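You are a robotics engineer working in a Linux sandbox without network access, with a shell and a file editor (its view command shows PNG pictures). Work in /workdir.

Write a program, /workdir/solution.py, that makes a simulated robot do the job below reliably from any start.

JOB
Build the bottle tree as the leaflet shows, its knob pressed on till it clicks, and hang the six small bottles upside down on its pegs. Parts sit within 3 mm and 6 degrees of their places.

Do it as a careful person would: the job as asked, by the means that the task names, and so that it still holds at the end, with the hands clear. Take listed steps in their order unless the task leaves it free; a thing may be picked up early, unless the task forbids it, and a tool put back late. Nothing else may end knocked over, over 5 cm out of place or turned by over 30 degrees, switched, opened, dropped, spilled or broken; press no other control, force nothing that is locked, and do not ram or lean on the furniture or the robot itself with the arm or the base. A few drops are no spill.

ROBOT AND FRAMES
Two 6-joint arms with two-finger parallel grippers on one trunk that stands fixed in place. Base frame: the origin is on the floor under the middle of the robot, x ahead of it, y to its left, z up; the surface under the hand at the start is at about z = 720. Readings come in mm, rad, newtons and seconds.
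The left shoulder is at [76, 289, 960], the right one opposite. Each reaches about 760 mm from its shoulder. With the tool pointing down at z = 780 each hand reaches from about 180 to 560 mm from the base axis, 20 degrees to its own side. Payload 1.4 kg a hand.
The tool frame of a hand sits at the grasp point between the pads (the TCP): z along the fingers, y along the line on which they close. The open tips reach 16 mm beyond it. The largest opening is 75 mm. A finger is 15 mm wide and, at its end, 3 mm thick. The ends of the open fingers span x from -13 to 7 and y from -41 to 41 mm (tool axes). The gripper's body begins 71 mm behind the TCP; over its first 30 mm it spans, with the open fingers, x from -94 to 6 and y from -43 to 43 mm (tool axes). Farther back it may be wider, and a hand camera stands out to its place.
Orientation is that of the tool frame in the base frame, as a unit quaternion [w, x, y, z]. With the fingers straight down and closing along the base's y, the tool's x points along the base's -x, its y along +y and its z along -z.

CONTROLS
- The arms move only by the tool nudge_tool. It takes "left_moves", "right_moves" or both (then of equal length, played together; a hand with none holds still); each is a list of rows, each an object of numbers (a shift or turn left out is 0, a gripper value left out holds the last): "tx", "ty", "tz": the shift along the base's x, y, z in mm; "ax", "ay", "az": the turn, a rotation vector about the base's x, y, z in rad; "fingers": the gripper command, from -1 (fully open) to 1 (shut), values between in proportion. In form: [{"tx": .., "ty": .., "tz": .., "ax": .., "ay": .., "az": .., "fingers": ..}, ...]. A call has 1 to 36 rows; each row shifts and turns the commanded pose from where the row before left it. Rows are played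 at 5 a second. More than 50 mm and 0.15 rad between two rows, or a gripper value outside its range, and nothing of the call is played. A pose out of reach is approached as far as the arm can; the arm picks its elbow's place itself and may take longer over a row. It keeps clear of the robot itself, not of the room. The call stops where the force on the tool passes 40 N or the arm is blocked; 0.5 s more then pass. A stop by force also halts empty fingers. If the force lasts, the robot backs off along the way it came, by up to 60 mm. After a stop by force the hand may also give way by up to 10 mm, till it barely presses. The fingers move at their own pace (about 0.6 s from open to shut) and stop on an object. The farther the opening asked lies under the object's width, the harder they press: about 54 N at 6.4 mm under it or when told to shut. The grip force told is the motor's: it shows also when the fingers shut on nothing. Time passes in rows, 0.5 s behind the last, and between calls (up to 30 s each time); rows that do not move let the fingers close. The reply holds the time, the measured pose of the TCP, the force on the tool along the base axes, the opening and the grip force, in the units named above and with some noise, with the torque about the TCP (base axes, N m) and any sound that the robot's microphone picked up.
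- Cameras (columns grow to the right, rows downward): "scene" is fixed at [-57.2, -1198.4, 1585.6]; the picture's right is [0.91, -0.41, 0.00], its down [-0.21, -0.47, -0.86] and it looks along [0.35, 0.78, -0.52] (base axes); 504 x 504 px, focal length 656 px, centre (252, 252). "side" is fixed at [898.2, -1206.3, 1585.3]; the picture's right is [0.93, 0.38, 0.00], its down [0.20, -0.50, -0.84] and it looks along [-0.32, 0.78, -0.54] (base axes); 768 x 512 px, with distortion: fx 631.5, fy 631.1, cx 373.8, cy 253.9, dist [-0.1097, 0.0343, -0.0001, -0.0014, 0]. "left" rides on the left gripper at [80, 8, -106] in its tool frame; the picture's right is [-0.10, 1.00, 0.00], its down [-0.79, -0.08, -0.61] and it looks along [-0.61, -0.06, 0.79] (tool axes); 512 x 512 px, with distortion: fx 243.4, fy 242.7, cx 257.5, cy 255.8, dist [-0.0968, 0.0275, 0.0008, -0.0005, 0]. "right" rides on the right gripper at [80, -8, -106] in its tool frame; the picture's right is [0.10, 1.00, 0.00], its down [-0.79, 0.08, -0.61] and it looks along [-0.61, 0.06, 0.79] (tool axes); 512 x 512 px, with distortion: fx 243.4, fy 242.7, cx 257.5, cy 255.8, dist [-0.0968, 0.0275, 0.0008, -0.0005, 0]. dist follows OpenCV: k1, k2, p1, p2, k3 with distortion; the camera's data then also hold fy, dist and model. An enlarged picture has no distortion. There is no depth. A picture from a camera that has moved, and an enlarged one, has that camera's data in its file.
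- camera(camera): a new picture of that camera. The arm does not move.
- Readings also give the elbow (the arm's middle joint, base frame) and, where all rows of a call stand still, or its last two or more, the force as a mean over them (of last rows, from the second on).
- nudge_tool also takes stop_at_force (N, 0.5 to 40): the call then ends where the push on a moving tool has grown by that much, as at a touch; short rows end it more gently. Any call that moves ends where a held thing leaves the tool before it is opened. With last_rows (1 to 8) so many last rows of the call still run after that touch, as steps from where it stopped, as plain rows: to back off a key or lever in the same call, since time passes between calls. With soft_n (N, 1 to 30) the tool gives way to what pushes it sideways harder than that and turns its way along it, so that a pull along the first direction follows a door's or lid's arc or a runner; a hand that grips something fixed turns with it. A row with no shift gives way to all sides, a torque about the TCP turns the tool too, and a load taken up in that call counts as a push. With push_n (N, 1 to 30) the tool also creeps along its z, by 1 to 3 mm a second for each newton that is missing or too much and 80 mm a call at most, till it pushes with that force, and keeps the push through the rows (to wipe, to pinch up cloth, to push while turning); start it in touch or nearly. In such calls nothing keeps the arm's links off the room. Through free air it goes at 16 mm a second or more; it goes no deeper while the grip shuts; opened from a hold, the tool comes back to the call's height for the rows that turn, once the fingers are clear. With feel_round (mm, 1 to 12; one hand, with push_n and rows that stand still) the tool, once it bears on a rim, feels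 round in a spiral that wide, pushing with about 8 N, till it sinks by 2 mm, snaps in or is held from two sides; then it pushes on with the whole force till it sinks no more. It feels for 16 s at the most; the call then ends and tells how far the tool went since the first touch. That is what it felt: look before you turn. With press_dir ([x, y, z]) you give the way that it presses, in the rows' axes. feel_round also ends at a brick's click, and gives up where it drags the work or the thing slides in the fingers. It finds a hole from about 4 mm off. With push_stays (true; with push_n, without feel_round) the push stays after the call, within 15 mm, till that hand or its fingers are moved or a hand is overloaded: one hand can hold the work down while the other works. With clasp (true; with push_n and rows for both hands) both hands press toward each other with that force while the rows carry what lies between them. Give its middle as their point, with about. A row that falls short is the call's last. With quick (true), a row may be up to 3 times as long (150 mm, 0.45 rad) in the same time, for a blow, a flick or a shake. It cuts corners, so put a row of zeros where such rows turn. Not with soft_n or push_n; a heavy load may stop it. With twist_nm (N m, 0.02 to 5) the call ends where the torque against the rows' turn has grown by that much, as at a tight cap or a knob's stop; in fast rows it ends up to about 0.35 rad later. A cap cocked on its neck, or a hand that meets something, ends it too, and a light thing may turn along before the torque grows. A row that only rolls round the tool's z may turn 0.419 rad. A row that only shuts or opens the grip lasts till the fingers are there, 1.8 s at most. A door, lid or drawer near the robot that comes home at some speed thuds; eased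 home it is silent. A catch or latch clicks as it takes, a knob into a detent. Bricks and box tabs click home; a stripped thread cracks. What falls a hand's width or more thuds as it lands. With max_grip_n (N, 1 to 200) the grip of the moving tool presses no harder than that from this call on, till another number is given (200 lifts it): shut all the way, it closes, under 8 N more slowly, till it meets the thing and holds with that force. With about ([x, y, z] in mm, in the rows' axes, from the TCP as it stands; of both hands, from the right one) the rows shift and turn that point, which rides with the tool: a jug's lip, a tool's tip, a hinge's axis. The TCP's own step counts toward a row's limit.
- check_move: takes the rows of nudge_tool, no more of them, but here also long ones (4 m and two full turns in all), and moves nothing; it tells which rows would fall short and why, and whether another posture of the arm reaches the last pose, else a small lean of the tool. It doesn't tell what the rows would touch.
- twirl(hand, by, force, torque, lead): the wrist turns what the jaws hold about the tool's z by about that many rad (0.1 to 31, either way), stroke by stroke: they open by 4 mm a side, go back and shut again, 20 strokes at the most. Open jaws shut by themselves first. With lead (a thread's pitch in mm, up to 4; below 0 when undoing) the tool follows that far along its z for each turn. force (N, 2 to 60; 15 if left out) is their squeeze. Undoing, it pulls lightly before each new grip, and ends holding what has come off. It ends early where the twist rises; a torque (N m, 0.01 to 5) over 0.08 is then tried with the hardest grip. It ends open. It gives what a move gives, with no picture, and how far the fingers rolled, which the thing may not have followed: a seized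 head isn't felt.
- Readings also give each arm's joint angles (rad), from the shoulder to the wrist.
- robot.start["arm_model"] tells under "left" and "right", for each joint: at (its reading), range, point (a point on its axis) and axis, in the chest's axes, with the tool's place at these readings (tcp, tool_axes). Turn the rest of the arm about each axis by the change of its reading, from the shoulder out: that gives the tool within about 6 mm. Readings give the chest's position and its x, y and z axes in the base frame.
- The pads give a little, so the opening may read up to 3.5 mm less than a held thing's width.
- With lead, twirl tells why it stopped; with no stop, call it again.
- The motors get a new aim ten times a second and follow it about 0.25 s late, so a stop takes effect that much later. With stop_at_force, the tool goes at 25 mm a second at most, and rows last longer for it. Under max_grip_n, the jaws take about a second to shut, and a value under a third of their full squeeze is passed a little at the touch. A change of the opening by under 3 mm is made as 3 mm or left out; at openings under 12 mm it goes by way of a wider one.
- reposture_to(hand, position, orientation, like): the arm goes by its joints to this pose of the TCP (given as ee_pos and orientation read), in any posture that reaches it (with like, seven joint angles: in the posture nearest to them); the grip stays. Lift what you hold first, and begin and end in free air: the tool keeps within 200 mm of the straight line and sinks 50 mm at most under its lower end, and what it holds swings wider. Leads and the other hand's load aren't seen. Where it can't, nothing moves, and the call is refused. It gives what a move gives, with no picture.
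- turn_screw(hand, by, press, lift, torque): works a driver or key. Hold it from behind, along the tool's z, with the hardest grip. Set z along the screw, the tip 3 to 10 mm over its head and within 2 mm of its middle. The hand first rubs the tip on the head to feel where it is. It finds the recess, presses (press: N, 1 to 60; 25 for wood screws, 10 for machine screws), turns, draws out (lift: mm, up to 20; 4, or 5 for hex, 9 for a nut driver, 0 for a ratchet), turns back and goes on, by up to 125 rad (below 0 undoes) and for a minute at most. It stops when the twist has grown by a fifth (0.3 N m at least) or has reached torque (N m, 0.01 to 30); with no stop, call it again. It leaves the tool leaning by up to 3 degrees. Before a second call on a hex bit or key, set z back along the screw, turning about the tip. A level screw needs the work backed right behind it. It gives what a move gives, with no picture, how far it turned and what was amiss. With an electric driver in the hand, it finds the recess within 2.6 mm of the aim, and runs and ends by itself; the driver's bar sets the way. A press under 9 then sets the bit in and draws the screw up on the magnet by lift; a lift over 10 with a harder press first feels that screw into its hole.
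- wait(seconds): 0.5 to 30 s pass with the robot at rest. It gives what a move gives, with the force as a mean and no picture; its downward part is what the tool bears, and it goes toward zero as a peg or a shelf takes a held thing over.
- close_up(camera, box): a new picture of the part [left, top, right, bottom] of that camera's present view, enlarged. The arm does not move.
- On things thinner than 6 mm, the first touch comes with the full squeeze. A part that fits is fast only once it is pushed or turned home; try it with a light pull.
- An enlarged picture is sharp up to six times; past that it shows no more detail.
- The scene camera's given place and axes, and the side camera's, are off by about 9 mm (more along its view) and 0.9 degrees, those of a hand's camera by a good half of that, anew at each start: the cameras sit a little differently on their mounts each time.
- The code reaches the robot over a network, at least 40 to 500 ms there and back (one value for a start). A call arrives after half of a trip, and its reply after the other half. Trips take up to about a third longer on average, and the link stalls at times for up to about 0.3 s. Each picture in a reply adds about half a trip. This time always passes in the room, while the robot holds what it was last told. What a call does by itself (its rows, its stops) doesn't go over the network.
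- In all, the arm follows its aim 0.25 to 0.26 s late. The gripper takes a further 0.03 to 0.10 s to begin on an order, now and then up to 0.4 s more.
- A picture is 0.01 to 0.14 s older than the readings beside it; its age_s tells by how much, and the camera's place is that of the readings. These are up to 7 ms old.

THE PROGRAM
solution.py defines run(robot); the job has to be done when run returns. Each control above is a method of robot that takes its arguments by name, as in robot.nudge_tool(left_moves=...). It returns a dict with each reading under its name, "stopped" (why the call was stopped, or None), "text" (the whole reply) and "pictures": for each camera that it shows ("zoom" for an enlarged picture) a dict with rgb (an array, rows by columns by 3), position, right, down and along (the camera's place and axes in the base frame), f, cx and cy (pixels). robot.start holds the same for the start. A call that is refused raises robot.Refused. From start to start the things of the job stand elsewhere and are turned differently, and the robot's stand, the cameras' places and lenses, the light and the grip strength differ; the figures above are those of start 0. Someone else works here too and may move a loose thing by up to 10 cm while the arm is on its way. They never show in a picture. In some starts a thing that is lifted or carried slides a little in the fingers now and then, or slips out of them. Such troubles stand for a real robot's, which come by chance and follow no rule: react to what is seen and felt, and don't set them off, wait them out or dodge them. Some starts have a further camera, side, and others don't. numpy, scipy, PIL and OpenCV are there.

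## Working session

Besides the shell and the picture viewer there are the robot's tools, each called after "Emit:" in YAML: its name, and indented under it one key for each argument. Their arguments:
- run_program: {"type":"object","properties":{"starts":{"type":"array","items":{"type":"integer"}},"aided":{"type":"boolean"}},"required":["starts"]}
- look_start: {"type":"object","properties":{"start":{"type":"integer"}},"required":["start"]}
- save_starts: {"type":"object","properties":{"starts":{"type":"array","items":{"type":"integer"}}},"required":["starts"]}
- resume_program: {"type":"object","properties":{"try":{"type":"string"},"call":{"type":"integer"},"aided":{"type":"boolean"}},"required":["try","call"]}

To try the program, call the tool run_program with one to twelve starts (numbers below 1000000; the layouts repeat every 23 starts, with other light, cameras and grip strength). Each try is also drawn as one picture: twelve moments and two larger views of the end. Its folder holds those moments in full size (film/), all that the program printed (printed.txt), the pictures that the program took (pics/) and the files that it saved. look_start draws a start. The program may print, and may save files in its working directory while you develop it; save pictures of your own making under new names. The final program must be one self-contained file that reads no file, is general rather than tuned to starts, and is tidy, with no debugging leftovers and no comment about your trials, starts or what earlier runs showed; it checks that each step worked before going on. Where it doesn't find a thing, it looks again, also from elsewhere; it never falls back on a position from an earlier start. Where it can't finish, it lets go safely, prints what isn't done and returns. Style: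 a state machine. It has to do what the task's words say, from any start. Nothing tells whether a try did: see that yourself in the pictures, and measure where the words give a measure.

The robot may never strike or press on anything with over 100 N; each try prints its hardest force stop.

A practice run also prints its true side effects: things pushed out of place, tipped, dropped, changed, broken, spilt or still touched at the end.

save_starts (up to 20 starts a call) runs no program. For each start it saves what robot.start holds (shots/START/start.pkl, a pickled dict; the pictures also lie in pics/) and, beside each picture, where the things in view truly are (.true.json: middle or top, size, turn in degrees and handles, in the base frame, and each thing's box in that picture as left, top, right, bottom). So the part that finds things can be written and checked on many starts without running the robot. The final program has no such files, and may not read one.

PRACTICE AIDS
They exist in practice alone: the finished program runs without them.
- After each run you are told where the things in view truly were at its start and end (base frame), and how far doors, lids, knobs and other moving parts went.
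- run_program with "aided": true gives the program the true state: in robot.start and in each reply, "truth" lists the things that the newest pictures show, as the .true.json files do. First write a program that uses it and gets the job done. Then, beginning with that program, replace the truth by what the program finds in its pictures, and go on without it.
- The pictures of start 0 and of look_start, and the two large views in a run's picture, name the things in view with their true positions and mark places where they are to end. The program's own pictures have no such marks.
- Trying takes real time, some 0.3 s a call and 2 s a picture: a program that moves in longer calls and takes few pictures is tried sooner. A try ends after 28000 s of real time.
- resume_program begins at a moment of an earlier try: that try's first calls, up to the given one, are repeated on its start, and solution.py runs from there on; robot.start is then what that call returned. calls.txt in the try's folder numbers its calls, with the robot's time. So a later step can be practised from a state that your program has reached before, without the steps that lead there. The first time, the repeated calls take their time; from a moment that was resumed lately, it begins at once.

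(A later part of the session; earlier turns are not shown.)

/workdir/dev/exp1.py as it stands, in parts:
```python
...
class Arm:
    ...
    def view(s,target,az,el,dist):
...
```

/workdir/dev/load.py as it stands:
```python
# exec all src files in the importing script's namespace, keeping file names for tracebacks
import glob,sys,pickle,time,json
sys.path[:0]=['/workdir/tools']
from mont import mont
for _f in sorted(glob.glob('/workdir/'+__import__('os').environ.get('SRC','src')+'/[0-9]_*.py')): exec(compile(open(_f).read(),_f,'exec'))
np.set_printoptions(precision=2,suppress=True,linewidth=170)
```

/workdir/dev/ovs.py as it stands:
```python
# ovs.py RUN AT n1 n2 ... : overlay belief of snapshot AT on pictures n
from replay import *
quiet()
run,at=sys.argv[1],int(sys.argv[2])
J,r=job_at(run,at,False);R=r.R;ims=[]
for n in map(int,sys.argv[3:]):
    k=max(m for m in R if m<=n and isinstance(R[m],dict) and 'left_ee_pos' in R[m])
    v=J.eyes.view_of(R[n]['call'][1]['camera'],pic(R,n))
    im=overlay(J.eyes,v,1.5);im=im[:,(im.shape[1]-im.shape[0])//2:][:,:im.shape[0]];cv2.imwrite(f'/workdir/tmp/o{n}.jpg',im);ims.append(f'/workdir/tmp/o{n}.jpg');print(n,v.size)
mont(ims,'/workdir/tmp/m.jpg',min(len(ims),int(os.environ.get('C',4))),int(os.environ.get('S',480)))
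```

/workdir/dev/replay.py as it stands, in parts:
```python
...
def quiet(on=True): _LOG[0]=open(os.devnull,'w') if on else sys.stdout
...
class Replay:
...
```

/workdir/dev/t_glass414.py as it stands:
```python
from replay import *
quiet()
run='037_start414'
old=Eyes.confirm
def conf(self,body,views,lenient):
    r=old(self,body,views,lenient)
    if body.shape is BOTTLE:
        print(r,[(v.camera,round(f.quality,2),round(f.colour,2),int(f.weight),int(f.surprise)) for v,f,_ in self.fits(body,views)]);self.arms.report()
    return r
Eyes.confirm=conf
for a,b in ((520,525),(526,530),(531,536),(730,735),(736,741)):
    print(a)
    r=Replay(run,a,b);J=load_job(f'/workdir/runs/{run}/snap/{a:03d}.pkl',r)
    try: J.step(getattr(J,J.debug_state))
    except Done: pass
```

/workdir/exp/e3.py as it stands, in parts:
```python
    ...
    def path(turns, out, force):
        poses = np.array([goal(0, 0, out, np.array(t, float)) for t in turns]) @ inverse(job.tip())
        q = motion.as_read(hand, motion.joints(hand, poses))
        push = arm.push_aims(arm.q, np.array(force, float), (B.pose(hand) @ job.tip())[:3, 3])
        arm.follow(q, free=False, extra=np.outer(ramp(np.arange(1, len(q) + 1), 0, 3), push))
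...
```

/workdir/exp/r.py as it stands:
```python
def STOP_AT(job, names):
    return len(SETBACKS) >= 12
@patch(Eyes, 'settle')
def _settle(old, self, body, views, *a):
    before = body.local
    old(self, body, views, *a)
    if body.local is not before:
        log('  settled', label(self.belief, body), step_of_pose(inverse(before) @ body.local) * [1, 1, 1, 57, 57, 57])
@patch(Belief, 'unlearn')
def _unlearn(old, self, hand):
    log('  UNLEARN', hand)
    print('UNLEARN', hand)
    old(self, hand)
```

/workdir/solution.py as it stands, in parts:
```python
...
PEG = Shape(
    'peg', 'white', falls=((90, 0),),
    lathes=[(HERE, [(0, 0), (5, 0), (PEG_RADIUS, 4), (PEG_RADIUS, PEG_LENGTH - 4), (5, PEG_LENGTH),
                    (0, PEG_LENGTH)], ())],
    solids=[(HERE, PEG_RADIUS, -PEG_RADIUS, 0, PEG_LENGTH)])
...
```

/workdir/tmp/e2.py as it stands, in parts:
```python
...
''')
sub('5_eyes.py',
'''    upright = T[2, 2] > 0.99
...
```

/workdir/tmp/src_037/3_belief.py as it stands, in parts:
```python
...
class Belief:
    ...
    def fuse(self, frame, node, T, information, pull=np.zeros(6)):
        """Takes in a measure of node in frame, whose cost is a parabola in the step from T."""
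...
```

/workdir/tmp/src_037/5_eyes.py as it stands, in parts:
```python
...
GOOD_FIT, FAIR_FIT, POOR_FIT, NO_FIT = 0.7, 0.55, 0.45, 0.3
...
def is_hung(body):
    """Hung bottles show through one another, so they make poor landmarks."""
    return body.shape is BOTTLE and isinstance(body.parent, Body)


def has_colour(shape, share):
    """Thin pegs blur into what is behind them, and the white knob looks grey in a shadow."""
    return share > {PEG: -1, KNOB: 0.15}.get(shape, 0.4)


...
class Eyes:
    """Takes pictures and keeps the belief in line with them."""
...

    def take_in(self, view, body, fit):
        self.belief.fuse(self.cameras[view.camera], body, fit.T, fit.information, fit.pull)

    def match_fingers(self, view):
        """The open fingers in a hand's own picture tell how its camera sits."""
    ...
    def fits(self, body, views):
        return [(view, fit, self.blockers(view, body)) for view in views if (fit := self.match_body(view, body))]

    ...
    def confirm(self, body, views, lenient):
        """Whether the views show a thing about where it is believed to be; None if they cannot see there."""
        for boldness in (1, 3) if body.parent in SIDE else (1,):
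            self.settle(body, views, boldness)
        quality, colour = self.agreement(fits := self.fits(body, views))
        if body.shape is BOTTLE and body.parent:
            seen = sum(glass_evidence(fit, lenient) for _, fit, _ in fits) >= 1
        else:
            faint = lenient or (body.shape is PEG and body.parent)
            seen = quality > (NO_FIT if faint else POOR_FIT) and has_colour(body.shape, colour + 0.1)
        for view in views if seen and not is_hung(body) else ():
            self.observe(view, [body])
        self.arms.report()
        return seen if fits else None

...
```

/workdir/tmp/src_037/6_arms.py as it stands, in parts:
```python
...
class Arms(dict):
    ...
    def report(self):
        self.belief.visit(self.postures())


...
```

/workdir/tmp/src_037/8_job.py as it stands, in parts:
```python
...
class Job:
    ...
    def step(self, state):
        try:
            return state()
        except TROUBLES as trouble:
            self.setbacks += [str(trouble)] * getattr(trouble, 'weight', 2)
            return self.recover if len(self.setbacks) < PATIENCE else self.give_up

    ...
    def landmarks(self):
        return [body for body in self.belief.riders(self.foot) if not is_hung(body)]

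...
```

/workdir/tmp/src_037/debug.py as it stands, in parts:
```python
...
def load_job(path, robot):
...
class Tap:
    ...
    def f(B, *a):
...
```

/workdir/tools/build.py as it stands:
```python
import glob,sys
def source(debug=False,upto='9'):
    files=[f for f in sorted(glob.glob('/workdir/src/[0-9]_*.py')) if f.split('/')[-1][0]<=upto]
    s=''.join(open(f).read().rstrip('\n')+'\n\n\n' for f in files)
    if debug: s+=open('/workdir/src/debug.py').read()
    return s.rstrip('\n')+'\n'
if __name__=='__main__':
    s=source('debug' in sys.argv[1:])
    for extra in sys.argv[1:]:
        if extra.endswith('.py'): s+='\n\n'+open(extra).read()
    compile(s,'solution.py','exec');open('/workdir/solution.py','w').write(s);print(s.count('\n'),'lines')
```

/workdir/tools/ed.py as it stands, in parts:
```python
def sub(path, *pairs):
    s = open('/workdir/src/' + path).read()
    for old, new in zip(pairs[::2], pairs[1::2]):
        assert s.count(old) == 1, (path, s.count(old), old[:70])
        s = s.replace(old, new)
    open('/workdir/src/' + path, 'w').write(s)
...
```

```bash
cd /workdir && export OMP_NUM_THREADS=1 OPENBLAS_NUM_THREADS=1 && python - <<'E'
import sys;sys.path.insert(0,'tools')
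from ed import *
sub('5_eyes.py','''    """Hung bottles show through one another, so they make poor landmarks."""''','''    """Hung bottles show through one another: their pegs tell their places better than a picture does."""''',
'''    def take_in(self, view, body, fit):
        self.belief.fuse(self.cameras[view.camera], body, fit.T, fit.information, fit.pull)
''','''    def take_in(self, view, body, fit):
        if not is_hung(body):
            self.belief.fuse(self.cameras[view.camera], body, fit.T, fit.information, fit.pull)
''',
'''        for view in views if seen and not is_hung(body) else ():''','''        for view in views if seen and not is_hung(body) else ():''')
E
grep -n "take_in\|is_hung\|\.misses" src/*.py; cd dev; sed -i 's/for a,b in .*/for a,b in ((520,525),):/' t_glass414.py; python t_glass414.py
```

```text
src/3_belief.py:158:        body.parent, body.local, body.known, body.misses = parent, local, True, 0
src/5_eyes.py:27:def is_hung(body):
src/5_eyes.py:102:    def take_in(self, view, body, fit):
src/5_eyes.py:103:        if not is_hung(body):
src/5_eyes.py:140:                self.take_in(view, body, fit)
src/5_eyes.py:141:                body.misses = 0
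src/5_eyes.py:143:                body.misses += 1
src/5_eyes.py:150:        things = [body for body in self.belief.things() if body in bodies or not is_hung(body)]
src/5_eyes.py:262:        for view in views if seen and not is_hung(body) else ():
src/8_job.py:190:        return [body for body in self.belief.riders(self.foot) if not is_hung(body)]
src/8_job.py:306:            body.misses = 0
src/8_job.py:334:        self.doubt(*(body for body in belief.things() if body.misses > 1 and body.parent not in SIDE))
520
True [('right', np.float64(0.7), np.float64(0.64), 101, 20), ('side', np.float64(0.97), np.float64(0.98), 22, 2)]
```

```bash
cd /workdir && export OMP_NUM_THREADS=1 OPENBLAS_NUM_THREADS=1 && rm -rf tmp/src_038 && cp -r src tmp/src_038 && python tools/build.py debug exp/r.py && python -m py_compile solution.py; df -h /workdir | tail -1
```

```text
3032 lines
/dev/vda        252G   23G   60G  28% /
```

Emit:
run_program:
  starts: [415,416,417,418,420,421,422,423]

```text
start 415: the program ran to its end; ended at 1124 s after 795 calls; force stops 0; side effects: none; picture: runs/038_start415/film.png
truly, at the start (base frame, mm): bottle tree foot middle [547.0, -56.0, 785.0], turned 90.0 degrees; upper tier middle [639.0, 174.0, 768.0], turned 109.0 degrees; draining peg middle [465.0, 271.0, 785.0], turned -102.0 degrees; small sauce bottle middle [345.0, -59.0, 800.0], turned -162.0 degrees; draining peg middle [514.0, 261.0, 785.0], turned -102.0 degrees; small sauce bottle middle [399.0, -533.0, 800.0], turned 71.0 degrees; draining peg middle [455.0, 222.0, 785.0], turned -102.0 degrees; small sauce bottle middle [452.0, -385.0, 800.0], turned 167.0 degrees; draining peg middle [504.0, 212.0, 785.0], turned -102.0 degrees; small sauce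 bottle middle [430.0, -262.0, 800.0], turned 73.0 degrees; draining peg middle [445.0, 173.0, 785.0], turned -102.0 degrees; small sauce bottle middle [542.0, -286.0, 800.0], turned 50.0 degrees; draining peg middle [494.0, 163.0, 785.0], turned -102.0 degrees; small sauce bottle middle [599.0, -397.0, 800.0], turned 123.0 degrees; top knob middle [674.0, 311.0, 738.0], turned 89.0 degrees; peg holder middle [480.0, 217.0, 740.0], turned -102.0 degrees
truly, at the end (base frame, mm): bottle tree foot middle [512.0, -59.0, 785.0], turned -11.0 degrees; upper tier middle [514.0, -48.0, 878.0], turned -10.0 degrees; small sauce bottle middle [492.0, -160.0, 853.0], turned -96.0 degrees; small sauce bottle middle [532.0, 43.0, 956.0], turned -35.0 degrees; small sauce bottle middle [591.0, -126.0, 955.0], turned -146.0 degrees; small sauce bottle middle [435.0, 10.0, 853.0], turned 22.0 degrees; small sauce bottle middle [611.0, -26.0, 853.0], turned -14.0 degrees; small sauce bottle middle [415.0, -93.0, 955.0], turned -66.0 degrees; top knob middle [512.0, -59.0, 933.0], turned -26.0 degrees; peg holder middle [480.0, 217.0, 740.0], turned -102.0 degrees
The bottle tree is built and the six bottles hang on it.
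calls 795 t 1123 cpu 171 {'survey': 3, 'turn': 5, 'fetch': 16, 'enter': 14, 'regrip': 0, 'put_down': 0, 'check': 14} ['the knob is not where it was', 'the knob is not where it was']

start 416: the program ran to its end; ended at 1037 s after 726 calls; force stops 0; side effects: none; picture: runs/038_start416/film.png
truly, at the start (base frame, mm): bottle tree foot middle [586.0, -46.0, 785.0], turned 168.0 degrees; upper tier middle [365.0, -33.0, 768.0], turned 102.0 degrees; draining peg middle [472.0, 308.0, 785.0], turned -103.0 degrees; small sauce bottle middle [484.0, -313.0, 800.0], turned 109.0 degrees; draining peg middle [521.0, 297.0, 785.0], turned -103.0 degrees; small sauce bottle middle [456.0, -589.0, 800.0], turned 156.0 degrees; draining peg middle [460.0, 260.0, 785.0], turned -103.0 degrees; small sauce bottle middle [685.0, -328.0, 800.0], turned 96.0 degrees; draining peg middle [509.0, 248.0, 785.0], turned -103.0 degrees; small sauce bottle middle [624.0, -432.0, 800.0], turned 141.0 degrees; draining peg middle [449.0, 211.0, 785.0], turned -103.0 degrees; small sauce bottle middle [493.0, -415.0, 800.0], turned -84.0 degrees; draining peg middle [497.0, 199.0, 785.0], turned -103.0 degrees; small sauce bottle middle [365.0, -470.0, 800.0], turned -11.0 degrees; top knob middle [665.0, 277.0, 738.0], turned -75.0 degrees; peg holder middle [485.0, 254.0, 740.0], turned -103.0 degrees
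truly, at the end (base frame, mm): bottle tree foot middle [507.0, -40.0, 785.0], turned -16.0 degrees; upper tier middle [514.0, -47.0, 878.0], turned -136.0 degrees; small sauce bottle middle [477.0, -139.0, 853.0], turned 55.0 degrees; small sauce bottle middle [534.0, 60.0, 956.0], turned -51.0 degrees; small sauce bottle middle [607.0, -15.0, 853.0], turned -34.0 degrees; small sauce bottle middle [435.0, 36.0, 853.0], turned -51.0 degrees; small sauce bottle middle [406.0, -65.0, 955.0], turned 145.0 degrees; small sauce bottle middle [579.0, -113.0, 956.0], turned 32.0 degrees; top knob middle [506.0, -39.0, 933.0], turned 106.0 degrees; peg holder middle [485.0, 253.0, 740.0], turned -103.0 degrees
The bottle tree is built and the six bottles hang on it.
calls 726 t 1036 cpu 114 {'survey': 1, 'turn': 7, 'fetch': 14, 'enter': 14, 'regrip': 0, 'put_down': 0, 'check': 14} ['the right arm did not get where it was sent']

start 417: the program ran to its end; ended at 1063 s after 680 calls; force stops 0; side effects: none; picture: runs/038_start417/film.png
truly, at the start (base frame, mm): bottle tree foot middle [486.0, -38.0, 785.0], turned -76.0 degrees; upper tier middle [511.0, 234.0, 768.0], turned 91.0 degrees; draining peg middle [314.0, 294.0, 785.0], turned -74.0 degrees; small sauce bottle middle [689.0, -48.0, 800.0], turned 110.0 degrees; draining peg middle [363.0, 308.0, 785.0], turned -74.0 degrees; small sauce bottle middle [514.0, -353.0, 800.0], turned -100.0 degrees; draining peg middle [328.0, 246.0, 785.0], turned -74.0 degrees; small sauce bottle middle [445.0, -242.0, 800.0], turned -170.0 degrees; draining peg middle [376.0, 260.0, 785.0], turned -74.0 degrees; small sauce bottle middle [606.0, -252.0, 800.0], turned 68.0 degrees; draining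 peg middle [341.0, 198.0, 785.0], turned -74.0 degrees; small sauce bottle middle [702.0, -352.0, 800.0], turned 122.0 degrees; draining peg middle [390.0, 211.0, 785.0], turned -74.0 degrees; small sauce bottle middle [573.0, -487.0, 800.0], turned 158.0 degrees; top knob middle [537.0, 425.0, 738.0], turned -136.0 degrees; peg holder middle [352.0, 253.0, 740.0], turned -74.0 degrees
truly, at the end (base frame, mm): bottle tree foot middle [490.0, -43.0, 785.0], turned 109.0 degrees; upper tier middle [492.0, -32.0, 878.0], turned -12.0 degrees; small sauce bottle middle [469.0, -144.0, 853.0], turned -33.0 degrees; small sauce bottle middle [567.0, -112.0, 956.0], turned 164.0 degrees; small sauce bottle middle [588.0, -10.0, 853.0], turned -90.0 degrees; small sauce bottle middle [413.0, 26.0, 853.0], turned 49.0 degrees; small sauce bottle middle [392.0, -75.0, 955.0], turned -56.0 degrees; small sauce bottle middle [510.0, 56.0, 957.0], turned 176.0 degrees; top knob middle [490.0, -42.0, 933.0], turned 0.0 degrees; peg holder middle [353.0, 250.0, 740.0], turned -75.0 degrees
The bottle tree is built and the six bottles hang on it.
calls 680 t 1061 cpu 111 {'survey': 1, 'turn': 4, 'fetch': 14, 'enter': 14, 'regrip': 0, 'put_down': 0, 'check': 14} []

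start 418: the program ran to its end; ended at 1044 s after 637 calls; force stops 0; side effects: none; picture: runs/038_start418/film.png
truly, at the start (base frame, mm): bottle tree foot middle [453.0, -14.0, 785.0], turned -179.0 degrees; upper tier middle [487.0, 266.0, 768.0], turned 165.0 degrees; draining peg middle [306.0, 266.0, 785.0], turned -95.0 degrees; small sauce bottle middle [466.0, -332.0, 800.0], turned -110.0 degrees; draining peg middle [356.0, 261.0, 785.0], turned -95.0 degrees; small sauce bottle middle [765.0, -338.0, 800.0], turned 100.0 degrees; draining peg middle [301.0, 216.0, 785.0], turned -95.0 degrees; small sauce bottle middle [382.0, -416.0, 800.0], turned -43.0 degrees; draining peg middle [351.0, 211.0, 785.0], turned -95.0 degrees; small sauce bottle middle [588.0, -209.0, 800.0], turned 56.0 degrees; draining peg middle [297.0, 166.0, 785.0], turned -95.0 degrees; small sauce bottle middle [740.0, -215.0, 800.0], turned -85.0 degrees; draining peg middle [347.0, 161.0, 785.0], turned -95.0 degrees; small sauce bottle middle [486.0, -470.0, 800.0], turned 96.0 degrees; top knob middle [532.0, 381.0, 738.0], turned 101.0 degrees; peg holder middle [326.0, 213.0, 740.0], turned -95.0 degrees
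truly, at the end (base frame, mm): bottle tree foot middle [449.0, -31.0, 785.0], turned -25.0 degrees; upper tier middle [454.0, -21.0, 878.0], turned -25.0 degrees; small sauce bottle middle [346.0, -41.0, 955.0], turned -123.0 degrees; small sauce bottle middle [389.0, 53.0, 853.0], turned -10.0 degrees; small sauce bottle middle [509.0, -116.0, 955.0], turned -1.0 degrees; small sauce bottle middle [406.0, -126.0, 853.0], turned 149.0 degrees; small sauce bottle middle [552.0, -21.0, 853.0], turned -164.0 degrees; small sauce bottle middle [493.0, 61.0, 956.0], turned 177.0 degrees; top knob middle [449.0, -31.0, 933.0], turned -164.0 degrees; peg holder middle [327.0, 213.0, 740.0], turned -95.0 degrees
The bottle tree is built and the six bottles hang on it.
calls 637 t 1043 cpu 102 {'survey': 2, 'turn': 2, 'fetch': 14, 'enter': 14, 'regrip': 0, 'put_down': 0, 'check': 14} []

start 420: the program ran to its end; ended at 1152 s after 672 calls; force stops 0; side effects: none; picture: runs/038_start420/film.png
truly, at the start (base frame, mm): bottle tree foot middle [501.0, 58.0, 785.0], turned 87.0 degrees; upper tier middle [581.0, 341.0, 768.0], turned -8.0 degrees; draining peg middle [399.0, 347.0, 785.0], turned -71.0 degrees; small sauce bottle middle [497.0, -144.0, 800.0], turned -127.0 degrees; draining peg middle [447.0, 363.0, 785.0], turned -71.0 degrees; small sauce bottle middle [510.0, -298.0, 800.0], turned -24.0 degrees; draining peg middle [415.0, 300.0, 785.0], turned -71.0 degrees; small sauce bottle middle [691.0, -73.0, 800.0], turned 151.0 degrees; draining peg middle [463.0, 316.0, 785.0], turned -71.0 degrees; small sauce bottle middle [522.0, -405.0, 800.0], turned 79.0 degrees; draining peg middle [431.0, 252.0, 785.0], turned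 -71.0 degrees; small sauce bottle middle [420.0, -413.0, 800.0], turned -111.0 degrees; draining peg middle [479.0, 268.0, 785.0], turned -71.0 degrees; small sauce bottle middle [684.0, -288.0, 800.0], turned 50.0 degrees; top knob middle [494.0, 512.0, 738.0], turned -105.0 degrees; peg holder middle [439.0, 308.0, 740.0], turned -71.0 degrees
truly, at the end (base frame, mm): bottle tree foot middle [495.0, 34.0, 785.0], turned -24.0 degrees; upper tier middle [502.0, 25.0, 878.0], turned -144.0 degrees; small sauce bottle middle [598.0, 45.0, 853.0], turned -87.0 degrees; small sauce bottle middle [392.0, 23.0, 955.0], turned 152.0 degrees; small sauce bottle middle [454.0, -61.0, 853.0], turned 98.0 degrees; small sauce bottle middle [557.0, -49.0, 956.0], turned 9.0 degrees; small sauce bottle middle [537.0, 128.0, 955.0], turned 64.0 degrees; small sauce bottle middle [433.0, 117.0, 853.0], turned 50.0 degrees; top knob middle [495.0, 34.0, 933.0], turned 82.0 degrees; peg holder middle [441.0, 308.0, 740.0], turned -71.0 degrees
The bottle tree is built and the six bottles hang on it.
calls 672 t 1150 cpu 112 {'survey': 1, 'turn': 4, 'fetch': 14, 'enter': 14, 'regrip': 0, 'put_down': 0, 'check': 14} []

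start 421: the program ran to its end; ended at 1197 s after 667 calls; force stops 0; side effects: none; picture: runs/038_start421/film.png
truly, at the start (base frame, mm): bottle tree foot middle [470.0, -71.0, 785.0], turned -74.0 degrees; upper tier middle [379.0, 384.0, 768.0], turned 93.0 degrees; draining peg middle [342.0, 263.0, 785.0], turned -111.0 degrees; small sauce bottle middle [485.0, -379.0, 800.0], turned 113.0 degrees; draining peg middle [389.0, 245.0, 785.0], turned -111.0 degrees; small sauce bottle middle [375.0, -481.0, 800.0], turned 78.0 degrees; draining peg middle [324.0, 216.0, 785.0], turned -111.0 degrees; small sauce bottle middle [576.0, -449.0, 800.0], turned -94.0 degrees; draining peg middle [371.0, 198.0, 785.0], turned -111.0 degrees; small sauce bottle middle [679.0, -94.0, 800.0], turned -112.0 degrees; draining peg middle [306.0, 169.0, 785.0], turned -111.0 degrees; small sauce bottle middle [636.0, -300.0, 800.0], turned 98.0 degrees; draining peg middle [353.0, 151.0, 785.0], turned -111.0 degrees; small sauce bottle middle [464.0, -297.0, 800.0], turned -160.0 degrees; top knob middle [621.0, 335.0, 738.0], turned 11.0 degrees; peg holder middle [347.0, 207.0, 740.0], turned -111.0 degrees
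truly, at the end (base frame, mm): bottle tree foot middle [467.0, -68.0, 785.0], turned 94.0 degrees; upper tier middle [473.0, -77.0, 878.0], turned -146.0 degrees; small sauce bottle middle [364.0, -75.0, 956.0], turned -76.0 degrees; small sauce bottle middle [511.0, 24.0, 957.0], turned 167.0 degrees; small sauce bottle middle [526.0, -153.0, 955.0], turned 35.0 degrees; small sauce bottle middle [422.0, -161.0, 853.0], turned -10.0 degrees; small sauce bottle middle [409.0, 18.0, 853.0], turned -66.0 degrees; small sauce bottle middle [570.0, -60.0, 853.0], turned -92.0 degrees; top knob middle [467.0, -68.0, 933.0], turned 135.0 degrees; peg holder middle [348.0, 207.0, 740.0], turned -112.0 degrees
The bottle tree is built and the six bottles hang on it.
calls 667 t 1194 cpu 108 {'survey': 2, 'turn': 4, 'fetch': 14, 'enter': 14, 'regrip': 0, 'put_down': 0, 'check': 14} []

start 422: the program ran to its end; ended at 1181 s after 735 calls; force stops 0; side effects: none; picture: runs/038_start422/film.png
truly, at the start (base frame, mm): bottle tree foot middle [537.0, -128.0, 785.0], turned -93.0 degrees; upper tier middle [613.0, 333.0, 768.0], turned 11.0 degrees; draining peg middle [448.0, 193.0, 785.0], turned -121.0 degrees; small sauce bottle middle [498.0, -357.0, 800.0], turned 171.0 degrees; draining peg middle [491.0, 167.0, 785.0], turned -121.0 degrees; small sauce bottle middle [488.0, -513.0, 800.0], turned 96.0 degrees; draining peg middle [423.0, 150.0, 785.0], turned -121.0 degrees; small sauce bottle middle [412.0, -607.0, 800.0], turned -74.0 degrees; draining peg middle [466.0, 124.0, 785.0], turned -121.0 degrees; small sauce bottle middle [650.0, -345.0, 800.0], turned 139.0 degrees; draining peg middle [397.0, 107.0, 785.0],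 turned -121.0 degrees; small sauce bottle middle [592.0, -573.0, 800.0], turned 115.0 degrees; draining peg middle [440.0, 81.0, 785.0], turned -121.0 degrees; small sauce bottle middle [398.0, -507.0, 800.0], turned 71.0 degrees; top knob middle [601.0, 116.0, 738.0], turned -1.0 degrees; peg holder middle [444.0, 137.0, 740.0], turned -121.0 degrees
truly, at the end (base frame, mm): bottle tree foot middle [527.0, -99.0, 785.0], turned -136.0 degrees; upper tier middle [530.0, -89.0, 878.0], turned -16.0 degrees; small sauce bottle middle [454.0, -25.0, 853.0], turned 5.0 degrees; small sauce bottle middle [499.0, -199.0, 853.0], turned 3.0 degrees; small sauce bottle middle [426.0, -122.0, 956.0], turned -85.0 degrees; small sauce bottle middle [627.0, -74.0, 853.0], turned 110.0 degrees; small sauce bottle middle [599.0, -174.0, 956.0], turned 47.0 degrees; small sauce bottle middle [556.0, 0.0, 956.0], turned 66.0 degrees; top knob middle [527.0, -99.0, 933.0], turned -17.0 degrees; peg holder middle [445.0, 136.0, 740.0], turned -121.0 degrees
The bottle tree is built and the six bottles hang on it.
calls 735 t 1180 cpu 114 {'survey': 2, 'turn': 5, 'fetch': 15, 'enter': 14, 'regrip': 0, 'put_down': 0, 'check': 14} ['a move was cut short (stopped in row 7 (righ']

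start 423: the program ran to its end; ended at 1023 s after 603 calls; force stops 0; side effects: none; picture: runs/038_start423/film.png
truly, at the start (base frame, mm): bottle tree foot middle [398.0, 158.0, 785.0], turned -83.0 degrees; upper tier middle [566.0, 381.0, 768.0], turned 99.0 degrees; draining peg middle [300.0, 470.0, 785.0], turned -84.0 degrees; small sauce bottle middle [453.0, -161.0, 800.0], turned -139.0 degrees; draining peg middle [350.0, 475.0, 785.0], turned -84.0 degrees; small sauce bottle middle [678.0, 89.0, 800.0], turned 88.0 degrees; draining peg middle [305.0, 420.0, 785.0], turned -84.0 degrees; small sauce bottle middle [380.0, -49.0, 800.0], turned 114.0 degrees; draining peg middle [355.0, 426.0, 785.0], turned -84.0 degrees; small sauce bottle middle [624.0, -288.0, 800.0], turned 148.0 degrees; draining peg middle [311.0, 371.0, 785.0], turned -84.0 degrees; small sauce bottle middle [567.0, -50.0, 800.0], turned -125.0 degrees; draining peg middle [361.0, 376.0, 785.0], turned -84.0 degrees; small sauce bottle middle [664.0, -187.0, 800.0], turned 85.0 degrees; top knob middle [502.0, 575.0, 738.0], turned 123.0 degrees; peg holder middle [330.0, 423.0, 740.0], turned -84.0 degrees
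truly, at the end (base frame, mm): bottle tree foot middle [416.0, 147.0, 785.0], turned -15.0 degrees; upper tier middle [406.0, 143.0, 878.0], turned 105.0 degrees; small sauce bottle middle [489.0, 72.0, 955.0], turned -141.0 degrees; small sauce bottle middle [517.0, 173.0, 853.0], turned 84.0 degrees; small sauce bottle middle [344.0, 221.0, 853.0], turned 46.0 degrees; small sauce bottle middle [445.0, 246.0, 956.0], turned -162.0 degrees; small sauce bottle middle [389.0, 47.0, 853.0], turned -168.0 degrees; small sauce bottle middle [316.0, 120.0, 955.0], turned 3.0 degrees; top knob middle [416.0, 146.0, 933.0], turned 138.0 degrees; peg holder middle [334.0, 424.0, 740.0], turned -84.0 degrees
The bottle tree is built and the six bottles hang on it.
calls 603 t 1021 cpu 97 {'survey': 1, 'turn': 1, 'fetch': 14, 'enter': 14, 'regrip': 0, 'put_down': 0, 'check': 14} []
```

```bash
cd /workdir; for r in 415 416 422; do echo "#### $r"; grep -n -B9 -A12 "SETBACK" runs/038_start$r/log.txt | cut -c1-200; done
```

```text
#### 415
93-  #59 look left f610 tier0:q0.89
94-  #59 look side f3792 tier0:q0.65
95-  miss [ 0.1  0.   0.5  0.   0.1 -0. ] sd [0.2 0.2 0.2]
96-== choose @59 t80 cpu23 
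97-  #60 look scene f422 foot0:q0.90 hold0:q0.95 tier0:q0.64 bott1:q1.00 bott3:q0.94 bott4:q0.84 bott5:q0.96 knob0:q0.98 peg0:q1.00 peg1:q1.00 peg2:q1.00 peg3:q1.00 peg4:q1.00 peg5:q1.00
98-== fetch @60 t80 cpu23 left knob0
99-  #61 t88 nudge l19 p[615.5 330.3 797.2] F[ 1.2 -0.8  3. ] w63.1 g0.1
100-  #62 look left f243 foot0:q0.80 hold0:q0.92 knob0:q0.52
101-  confirm knob0 False
102:  !! SETBACK the knob is not where it was
103-== recover @66 t88 cpu24 
104-== choose @66 t88 cpu24 
105-  #67 look scene f422 foot0:q0.93 hold0:q0.90 tier0:q0.71 bott0:q0.95 bott1:q1.00 bott2:q0.92 bott3:q0.96 bott4:q0.91 bott5:q0.96 peg0:q0.97 peg1:q1.00 peg2:q1.00 peg3:q0.97
106-== survey @67 t88 cpu24 
107-  confirm knob0 False
108-  #72 look left f243 foot0:q0.74 hold0:q0.95
109-  #73 look right f243 foot0:q0.86 hold0:q0.98 tier0:q0.88 bott0:q0.92 bott1:q0.96 bott2:q0.99 bott3:q0.91 bott4:q0.89 bott5:q0.84d2 peg0:q0.86 peg1:q0.82 peg2:q0.49 peg3:q0.50 peg4:q0.83 peg5:q0.7
110-  find knob0 False [661.8 313.2 720. ] yaw -0 up 1.00
111-  #98 t128 nudge l13 p[ 443.3  195.6 1098.5] F[ 0.6 -0.3 -2.8] w63.1 g0.1
112-  #99 t130 nudge r8 p[ 441.3 -195.  1084.7] F[-5.8 -3.4 -5.7] w75.0 g0.1
113-  confirm knob0 True
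114-== choose @103 t130 cpu52 
115-  #104 look scene f422 foot0:q0.93 hold0:q0.92 tier0:q0.74 bott0:q0.94 bott1:q0.95 bott2:q0.94 bott3:q0.97 bott4:q0.93 bott5:q1.00 knob0:q0.96 peg0:q1.00 peg1:q1.00 peg2:q1.00 peg3:q1.00 peg4:q1.0
116-== fetch @104 t130 cpu52 left knob0
117-  #105 t135 nudge r8 p[ 313.5 -332.8 1020.8] F[ 3.4 -0.5  3.4] w75.0 g0.0
118-  #106 t138 nudge l13 p[617.8 330.5 795.7] F[ 0.7 -0.6  3.1] w63.1 g0.1
119-  #107 look left f243 foot0:q0.76 hold0:q0.93 knob0:q0.53
120-  confirm knob0 False
121:  !! SETBACK the knob is not where it was
122-== recover @111 t138 cpu53 
123-== choose @111 t138 cpu53 
124-  #112 look scene f422 foot0:q0.94 hold0:q0.90 tier0:q0.72 bott0:q0.94 bott1:q1.00 bott2:q0.93 bott3:q0.96 bott4:q0.92 bott5:q0.93 peg0:q0.97 peg1:q1.00 peg2:q1.00 peg3:q0.98
125-== survey @112 t138 cpu54 
126-  confirm knob0 False
127-  #117 look left f243 foot0:q0.73 hold0:q0.90
128-  #118 look right f243 foot0:q0.88 hold0:q0.95 tier0:q0.90 bott0:q0.90 bott1:q0.97 bott2:q0.98 bott3:q0.87 bott4:q0.95 bott5:q0.79 peg0:q0.82 peg1:q0.71 peg2:q0.59 peg3:q0.49 peg4:q0.70 peg5:q0.67
129-  find knob0 False [661.9 313.2 720.1] yaw 0 up 1.00
130-  #143 t179 nudge l13 p[ 441.1  197.1 1098.9] F[-0.4  0.7 -4.1] w63.1 g0.1
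131-  #144 t182 nudge r8 p[ 441.2 -197.3 1086.3] F[-6.1 -2.5 -5.5] w75.0 g0.1
132-  confirm knob0 True
133-== choose @148 t182 cpu82 
#### 416
269-  #161 look right f458 hold0:q0.99 peg3:q0.97
270-  #162 t211 nudge r2 p[458.5 265.  832.5] F[ 1.5  2.9 -1.5] w38.9 g0.1
271-  #163 t212 nudge r2 p[457.9 263.6 830.6] F[ 2.   3.1 -1.1] w38.9 g0.1
272-  trim [ 4.  -0.2 -1.   0.2  0.4  0.2] -> [-1.5  0.3 -1.2 -0.1 -0.5  0. ]
273-  #164 t214 nudge r1 p[457.3 261.9 828. ] F[-1.5 -2.5  0.2] w13.9 g55.2
274-  #165 t216 nudge r7 p[459.  258.9 877.5] F[-0.9 -0.6 -4.5] w13.9 g54.7
275-== choose @165 t216 cpu37 
276-== approach @165 t216 cpu37 right peg3
277-  #166 t224 nudge r21 p[ 673.  -127.8  894.4] F[-12.7  -1.   -1. ] w13.9 g55.5
278:  !! SETBACK the right arm did not get where it was sent
279-== recover @166 t224 cpu41 
280-  #167 t225 repos r0 p[ 673.8 -128.   894.7] F[ 4.1 -0.6  0.8] w13.9 g56.0
281-  miss [ 6.6 -0.5 57.9 -0.8  0.1  1. ] sd [1.8 1.6 1.7]
282-== choose @167 t225 cpu41 
283-== approach @167 t225 cpu41 right peg3
284-  #168 t226 nudge r4 p[ 669.4 -134.   886.5] F[11.9  1.1 -0.9] w13.9 g54.9
285-  #169 look right f243 foot0:q0.98 tier0:q0.85 knob0:q0.57 peg3:q0.75d2
286-  miss [-0.5 -5.2 50.9  0.5  0.2 -0.4] sd [0.9 0.3 0.4]
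287-  #170 t228 nudge r5 p[ 659.4 -123.4  876.1] F[13.4 -0.4 -0.8] w13.9 g55.3
288-  #174 look left f1415 foot0:q0.95 tier0:q0.85 peg0:q0.94 peg1:q0.95
289-  #174 look scene f3928 foot0:q0.95 tier0:q0.89 knob0:q0.98 peg0:q1.00 peg1:q1.00 peg3:q1.00
290-  #174 look side f2977 foot0:q0.86 tier0:q0.93 knob0:q0.99 peg0:q0.96 peg1:q0.93 peg3:q0.87d2
#### 422
802-  #488 look scene f692 foot0:q0.77 hold0:q1.00 tier0:q0.62 bott2:q1.00 bott3:q1.00 bott4:q0.96 bott5:q0.89 knob0:q0.99 peg2:q0.81s27d4 peg4:q0.90s41d4 peg5:q1.00s9d3
803-== fetch @488 t779 cpu84 right bott2
804-  #489 t786 nudge r21 p[ 443.  -490.8  900.2] F[ 5.5 -2.1 -0.6] w51.7 g0.2
805-  #490 look right f243 bott2:q0.86 bott3:q0.99 bott4:q0.80 bott5:q0.80
806-  #491 t789 nudge r7 p[ 489.2 -517.5  855.3] F[-4.7  4.   1.6] w51.7 g0.1
807-  #492 look right f292 bott2:q0.82
808-  trim [-2.4  0.5 -0.1  0.1 -0.8 -0.3] -> [-2.4  0.5 -0.1  0.1 -0.8 -0.3]
809-  #493 t791 nudge r1 p[ 491.7 -518.9  857.1] F[-5.1  3.8  0.2] w24.7 g55.8
810-  #494 t793 nudge r7 p[ 500.  -520.4  920.2] F[0.  0.1 0. ] w0.0 g42.6 stopped in row 7 (right hand): the held thing left the tool; the commanded pose is now the measured one
811:  !! SETBACK a move was cut short (stopped in row 7 (right hand): the held thing left the tool; the commanded pose is now the measured one)
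812-== recover @494 t793 cpu85 
813-  #495 t794 repos l0 p[ 314.6  319.4 1026.7] F[-2.2 -1.  -2.9] w74.5 g0.1
814-  #496 t795 repos r0 p[ 500.  -520.9  920.7] F[-0.3  1.2 -0.8] w0.0 g42.8
815-== choose @496 t795 cpu85 
816-  #497 look scene f692 foot0:q0.77 hold0:q1.00 tier0:q0.72 bott3:q1.00 bott4:q0.95 bott5:q0.87 knob0:q0.99 peg2:q0.95s18 peg4:q0.93 peg5:q0.96
817-== survey @497 t795 cpu85 
818-  confirm foot0 True
819-  confirm hold0 True
820-  find bott2 True [ 489.1 -508.4  720. ] yaw 0 up 1.00
821-  confirm bott3 True
822-  confirm bott4 True
823-  confirm bott5 True
```

```bash
cd /workdir && export OMP_NUM_THREADS=1 OPENBLAS_NUM_THREADS=1; sed -n 133,160p runs/038_start415/log.txt | cut -c1-200; sed -n 166,168p runs/038_start416/calls.txt | cut -c1-200; cd dev; cat > t_knob.py <<'E'
from replay import *
quiet()
run='038_start415'
old=Eyes.confirm
def conf(self,body,views,lenient):
    r=old(self,body,views,lenient)
    print(r,lenient,[(v.camera,round(float(f.quality),2),round(float(f.colour),2),int(f.weight),int(f.surprise)) for v,f,_ in self.fits(body,views)]);self.arms.report()
    return r
Eyes.confirm=conf
for a,b in ((60,66),(67,71),(104,111),(149,158)):
    print(a)
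    r=Replay(run,a,b);J=load_job(f'/workdir/runs/{run}/snap/{a:03d}.pkl',r)
    try: J.step(getattr(J,J.debug_state))
    except Done: pass
E
python t_knob.py;  C=2 S=700 python ovs.py 038_start415 66 63 64 65 66
```

```text
== choose @148 t182 cpu82 
  #149 look scene f422 foot0:q0.93 hold0:q0.94 tier0:q0.75 bott0:q0.94 bott1:q0.95 bott2:q0.94 bott3:q0.96 bott4:q0.93 bott5:q1.00 knob0:q0.97 peg0:q1.00 peg1:q1.00 peg2:q1.00 peg3:q1.00 peg4:q1.00 pe
== fetch @149 t182 cpu82 left knob0
  #150 t187 nudge r8 p[ 312.9 -330.5 1023.5] F[2.4 0.6 3.4] w75.0 g0.1
  #151 t190 nudge l13 p[615.9 332.2 799.3] F[ 0.5 -1.   2.2] w63.1 g0.0
  #152 look left f243 foot0:q0.71 hold0:q0.95 knob0:q0.52
  confirm knob0 True
  #157 t194 nudge l8 p[671.6 312.6 757.9] F[-8.9 -0.1  3. ] w63.1 g0.0
  #158 look left f845 knob0:q0.76s8
  #159 t196 nudge l2 p[672.7 310.3 759.7] F[ 0.1 -0.7  0.2] w63.1 g0.0
  trim [ 0.7  2.7 -1.3 -0.1 -0.4 -0.4] -> [-0.4 -0.2 -1.1  0.9 -0.7 -0.3]
  #160 t197 nudge l1 p[672.6 309.6 759.7] F[-3.2 -0.6  0.9] w38.7 g55.0
  #161 t199 nudge l7 p[671.9 312.3 815.4] F[ 0.2 -1.3 -3.8] w38.7 g54.7
== choose @161 t199 cpu83 
== approach @161 t199 cpu83 left knob0
  #162 t203 nudge l17 p[544.2 -64.9 994.5] F[-8.1  5.9 -3.6] w38.7 g55.0
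  #163 look left f243 foot0:q0.90 tier0:q0.89 bott1:q0.93 bott2:q0.93d2 knob0:q0.82d4
  miss [ 2.7 -5.5 37.8  0.1 -0.2 -1.1] sd [1.6 2.6 0.9]
  #164 t206 nudge l6 p[544.1 -60.  982.1] F[ 8.  -6.6  1. ] w38.7 g55.1
  #168 look right f1407 tier0:q0.97 knob0:q0.91
  #168 look scene f2532 foot0:q0.88 tier0:q0.91
  #168 look side f3784 foot0:q0.97 tier0:q0.87
  #168 look left f569 tier0:q0.87 knob0:q0.85
== enter @168 t206 cpu85 
  #169 t209 nudge l2 p[543.  -61.6 981.1] F[-2.8  1.3 -2.4] w38.7 g55.3
  trim [-0.4 -1.1  1.9 -0.2 -0.1 -0.1] -> [-0.3  0.4  0.6  0.3 -0.2 -0.5]
  #170 look left f569 tier0:q0.87s9 knob0:q0.86
  miss [-0.4 -0.1 20.5  0.5 -0.1 -0.7] sd [0.4 0.2 0.2]
166 224.0 s nudge_tool
167 224.8 s reposture_to
168 226.3 s nudge_tool
60
False False [('right', 0.38, 0.53, 28, 0), ('left', 0.54, 0.07, 101, 2)]
67
False False [('left', 0.52, 0.08, 100, 3), ('right', 0.38, 0.59, 28, 0)]
104
False False [('right', 0.48, 0.29, 28, 0), ('left', 0.45, 0.08, 101, 0)]
149
True True [('right', 0.45, 0.59, 30, 0), ('left', 0.59, 0.11, 100, 0)]
63 [504 504]
64 [512 512]
65 [512 512]
66 [768 512]
```

View /workdir/tmp/m.jpg

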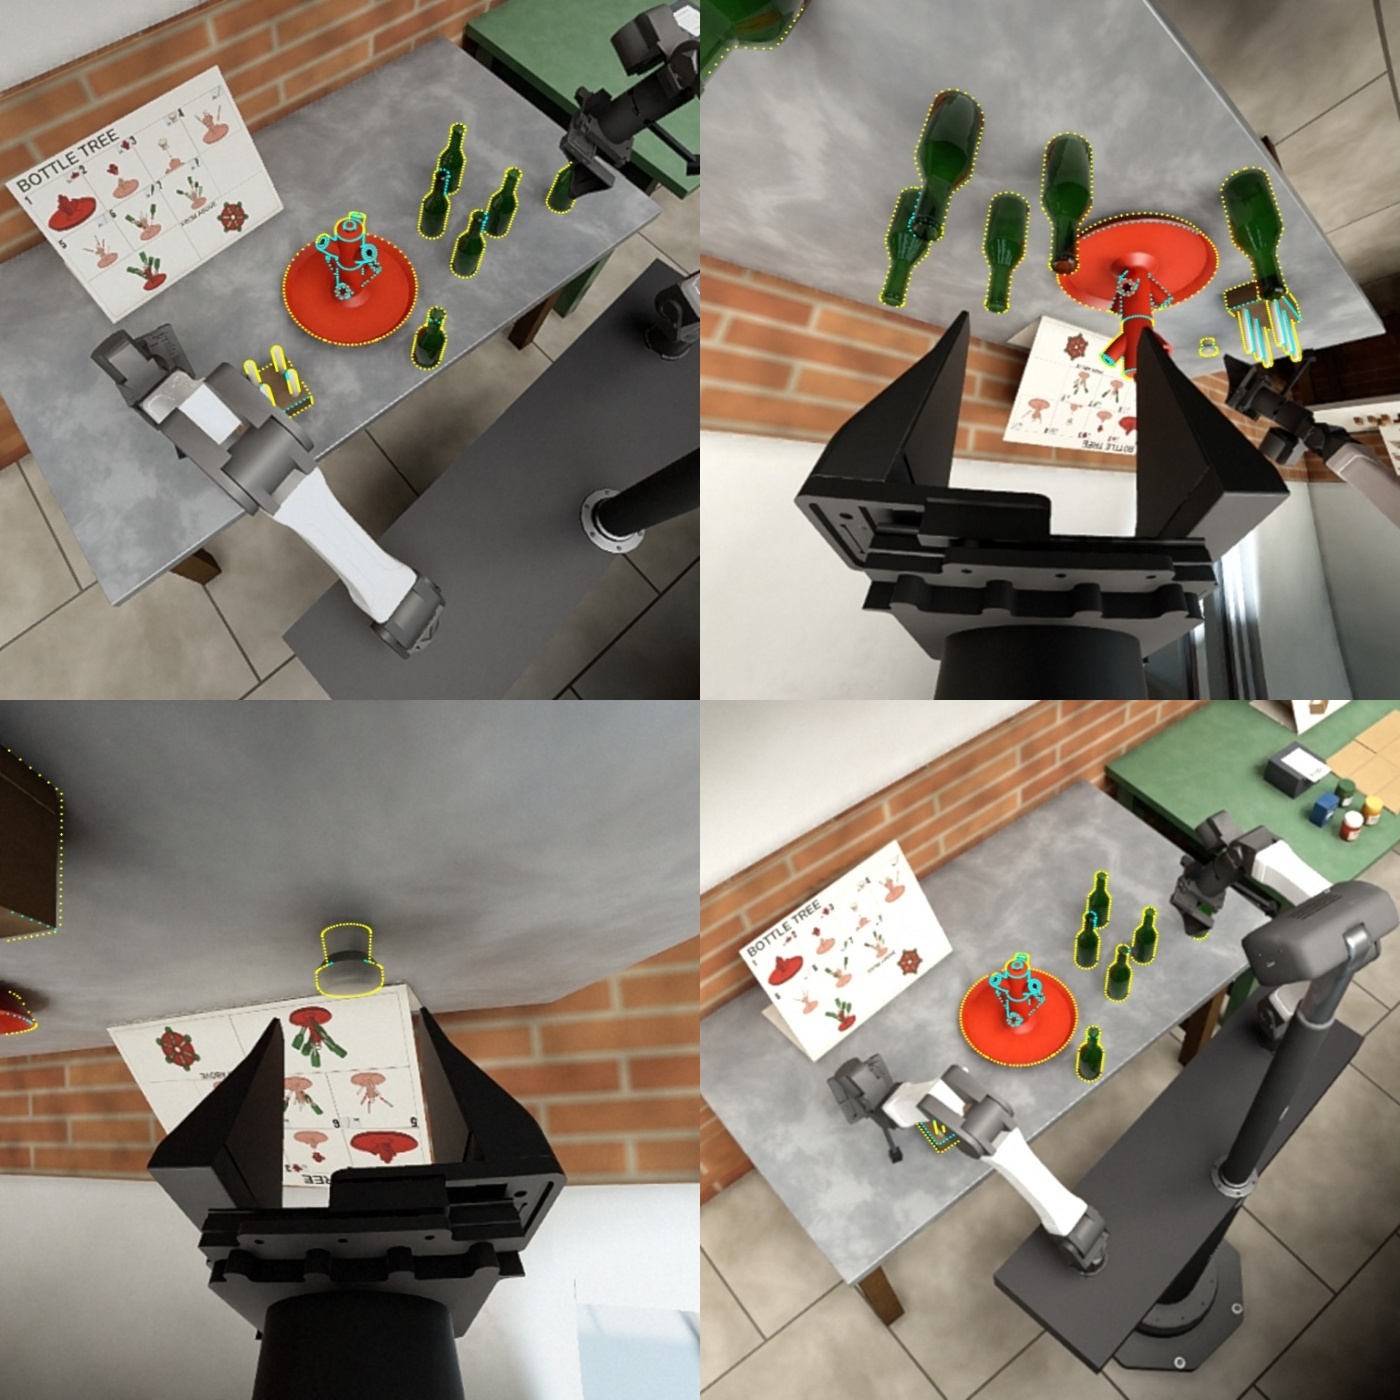

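```bash
cd /workdir && export OMP_NUM_THREADS=1 OPENBLAS_NUM_THREADS=1 && python - <<'E'
import sys;sys.path.insert(0,'tools')
from ed import *
sub('5_eyes.py','''            faint = lenient or (body.shape is PEG and body.parent)
            seen = quality > (NO_FIT if faint else POOR_FIT) and has_colour(body.shape, colour + 0.1)
''','''            least, grace = (NO_FIT, 0.2) if lenient or (body.shape is PEG and body.parent) else (POOR_FIT, 0.1)
            seen = quality > least and has_colour(body.shape, colour + grace)
''')
E
rm -rf tmp/src_039 && cp -r src tmp/src_039 && python tools/build.py debug exp/r.py && python -m py_compile solution.py && (cd dev; python t_knob.py)
```

```text
3032 lines
60
False False [('right', 0.38, 0.53, 28, 0), ('left', 0.54, 0.07, 101, 2)]
67
False False [('left', 0.52, 0.08, 100, 3), ('right', 0.38, 0.59, 28, 0)]
104
False False [('right', 0.48, 0.29, 28, 0), ('left', 0.45, 0.08, 101, 0)]
149
True True [('right', 0.45, 0.59, 30, 0), ('left', 0.59, 0.11, 100, 0)]
```

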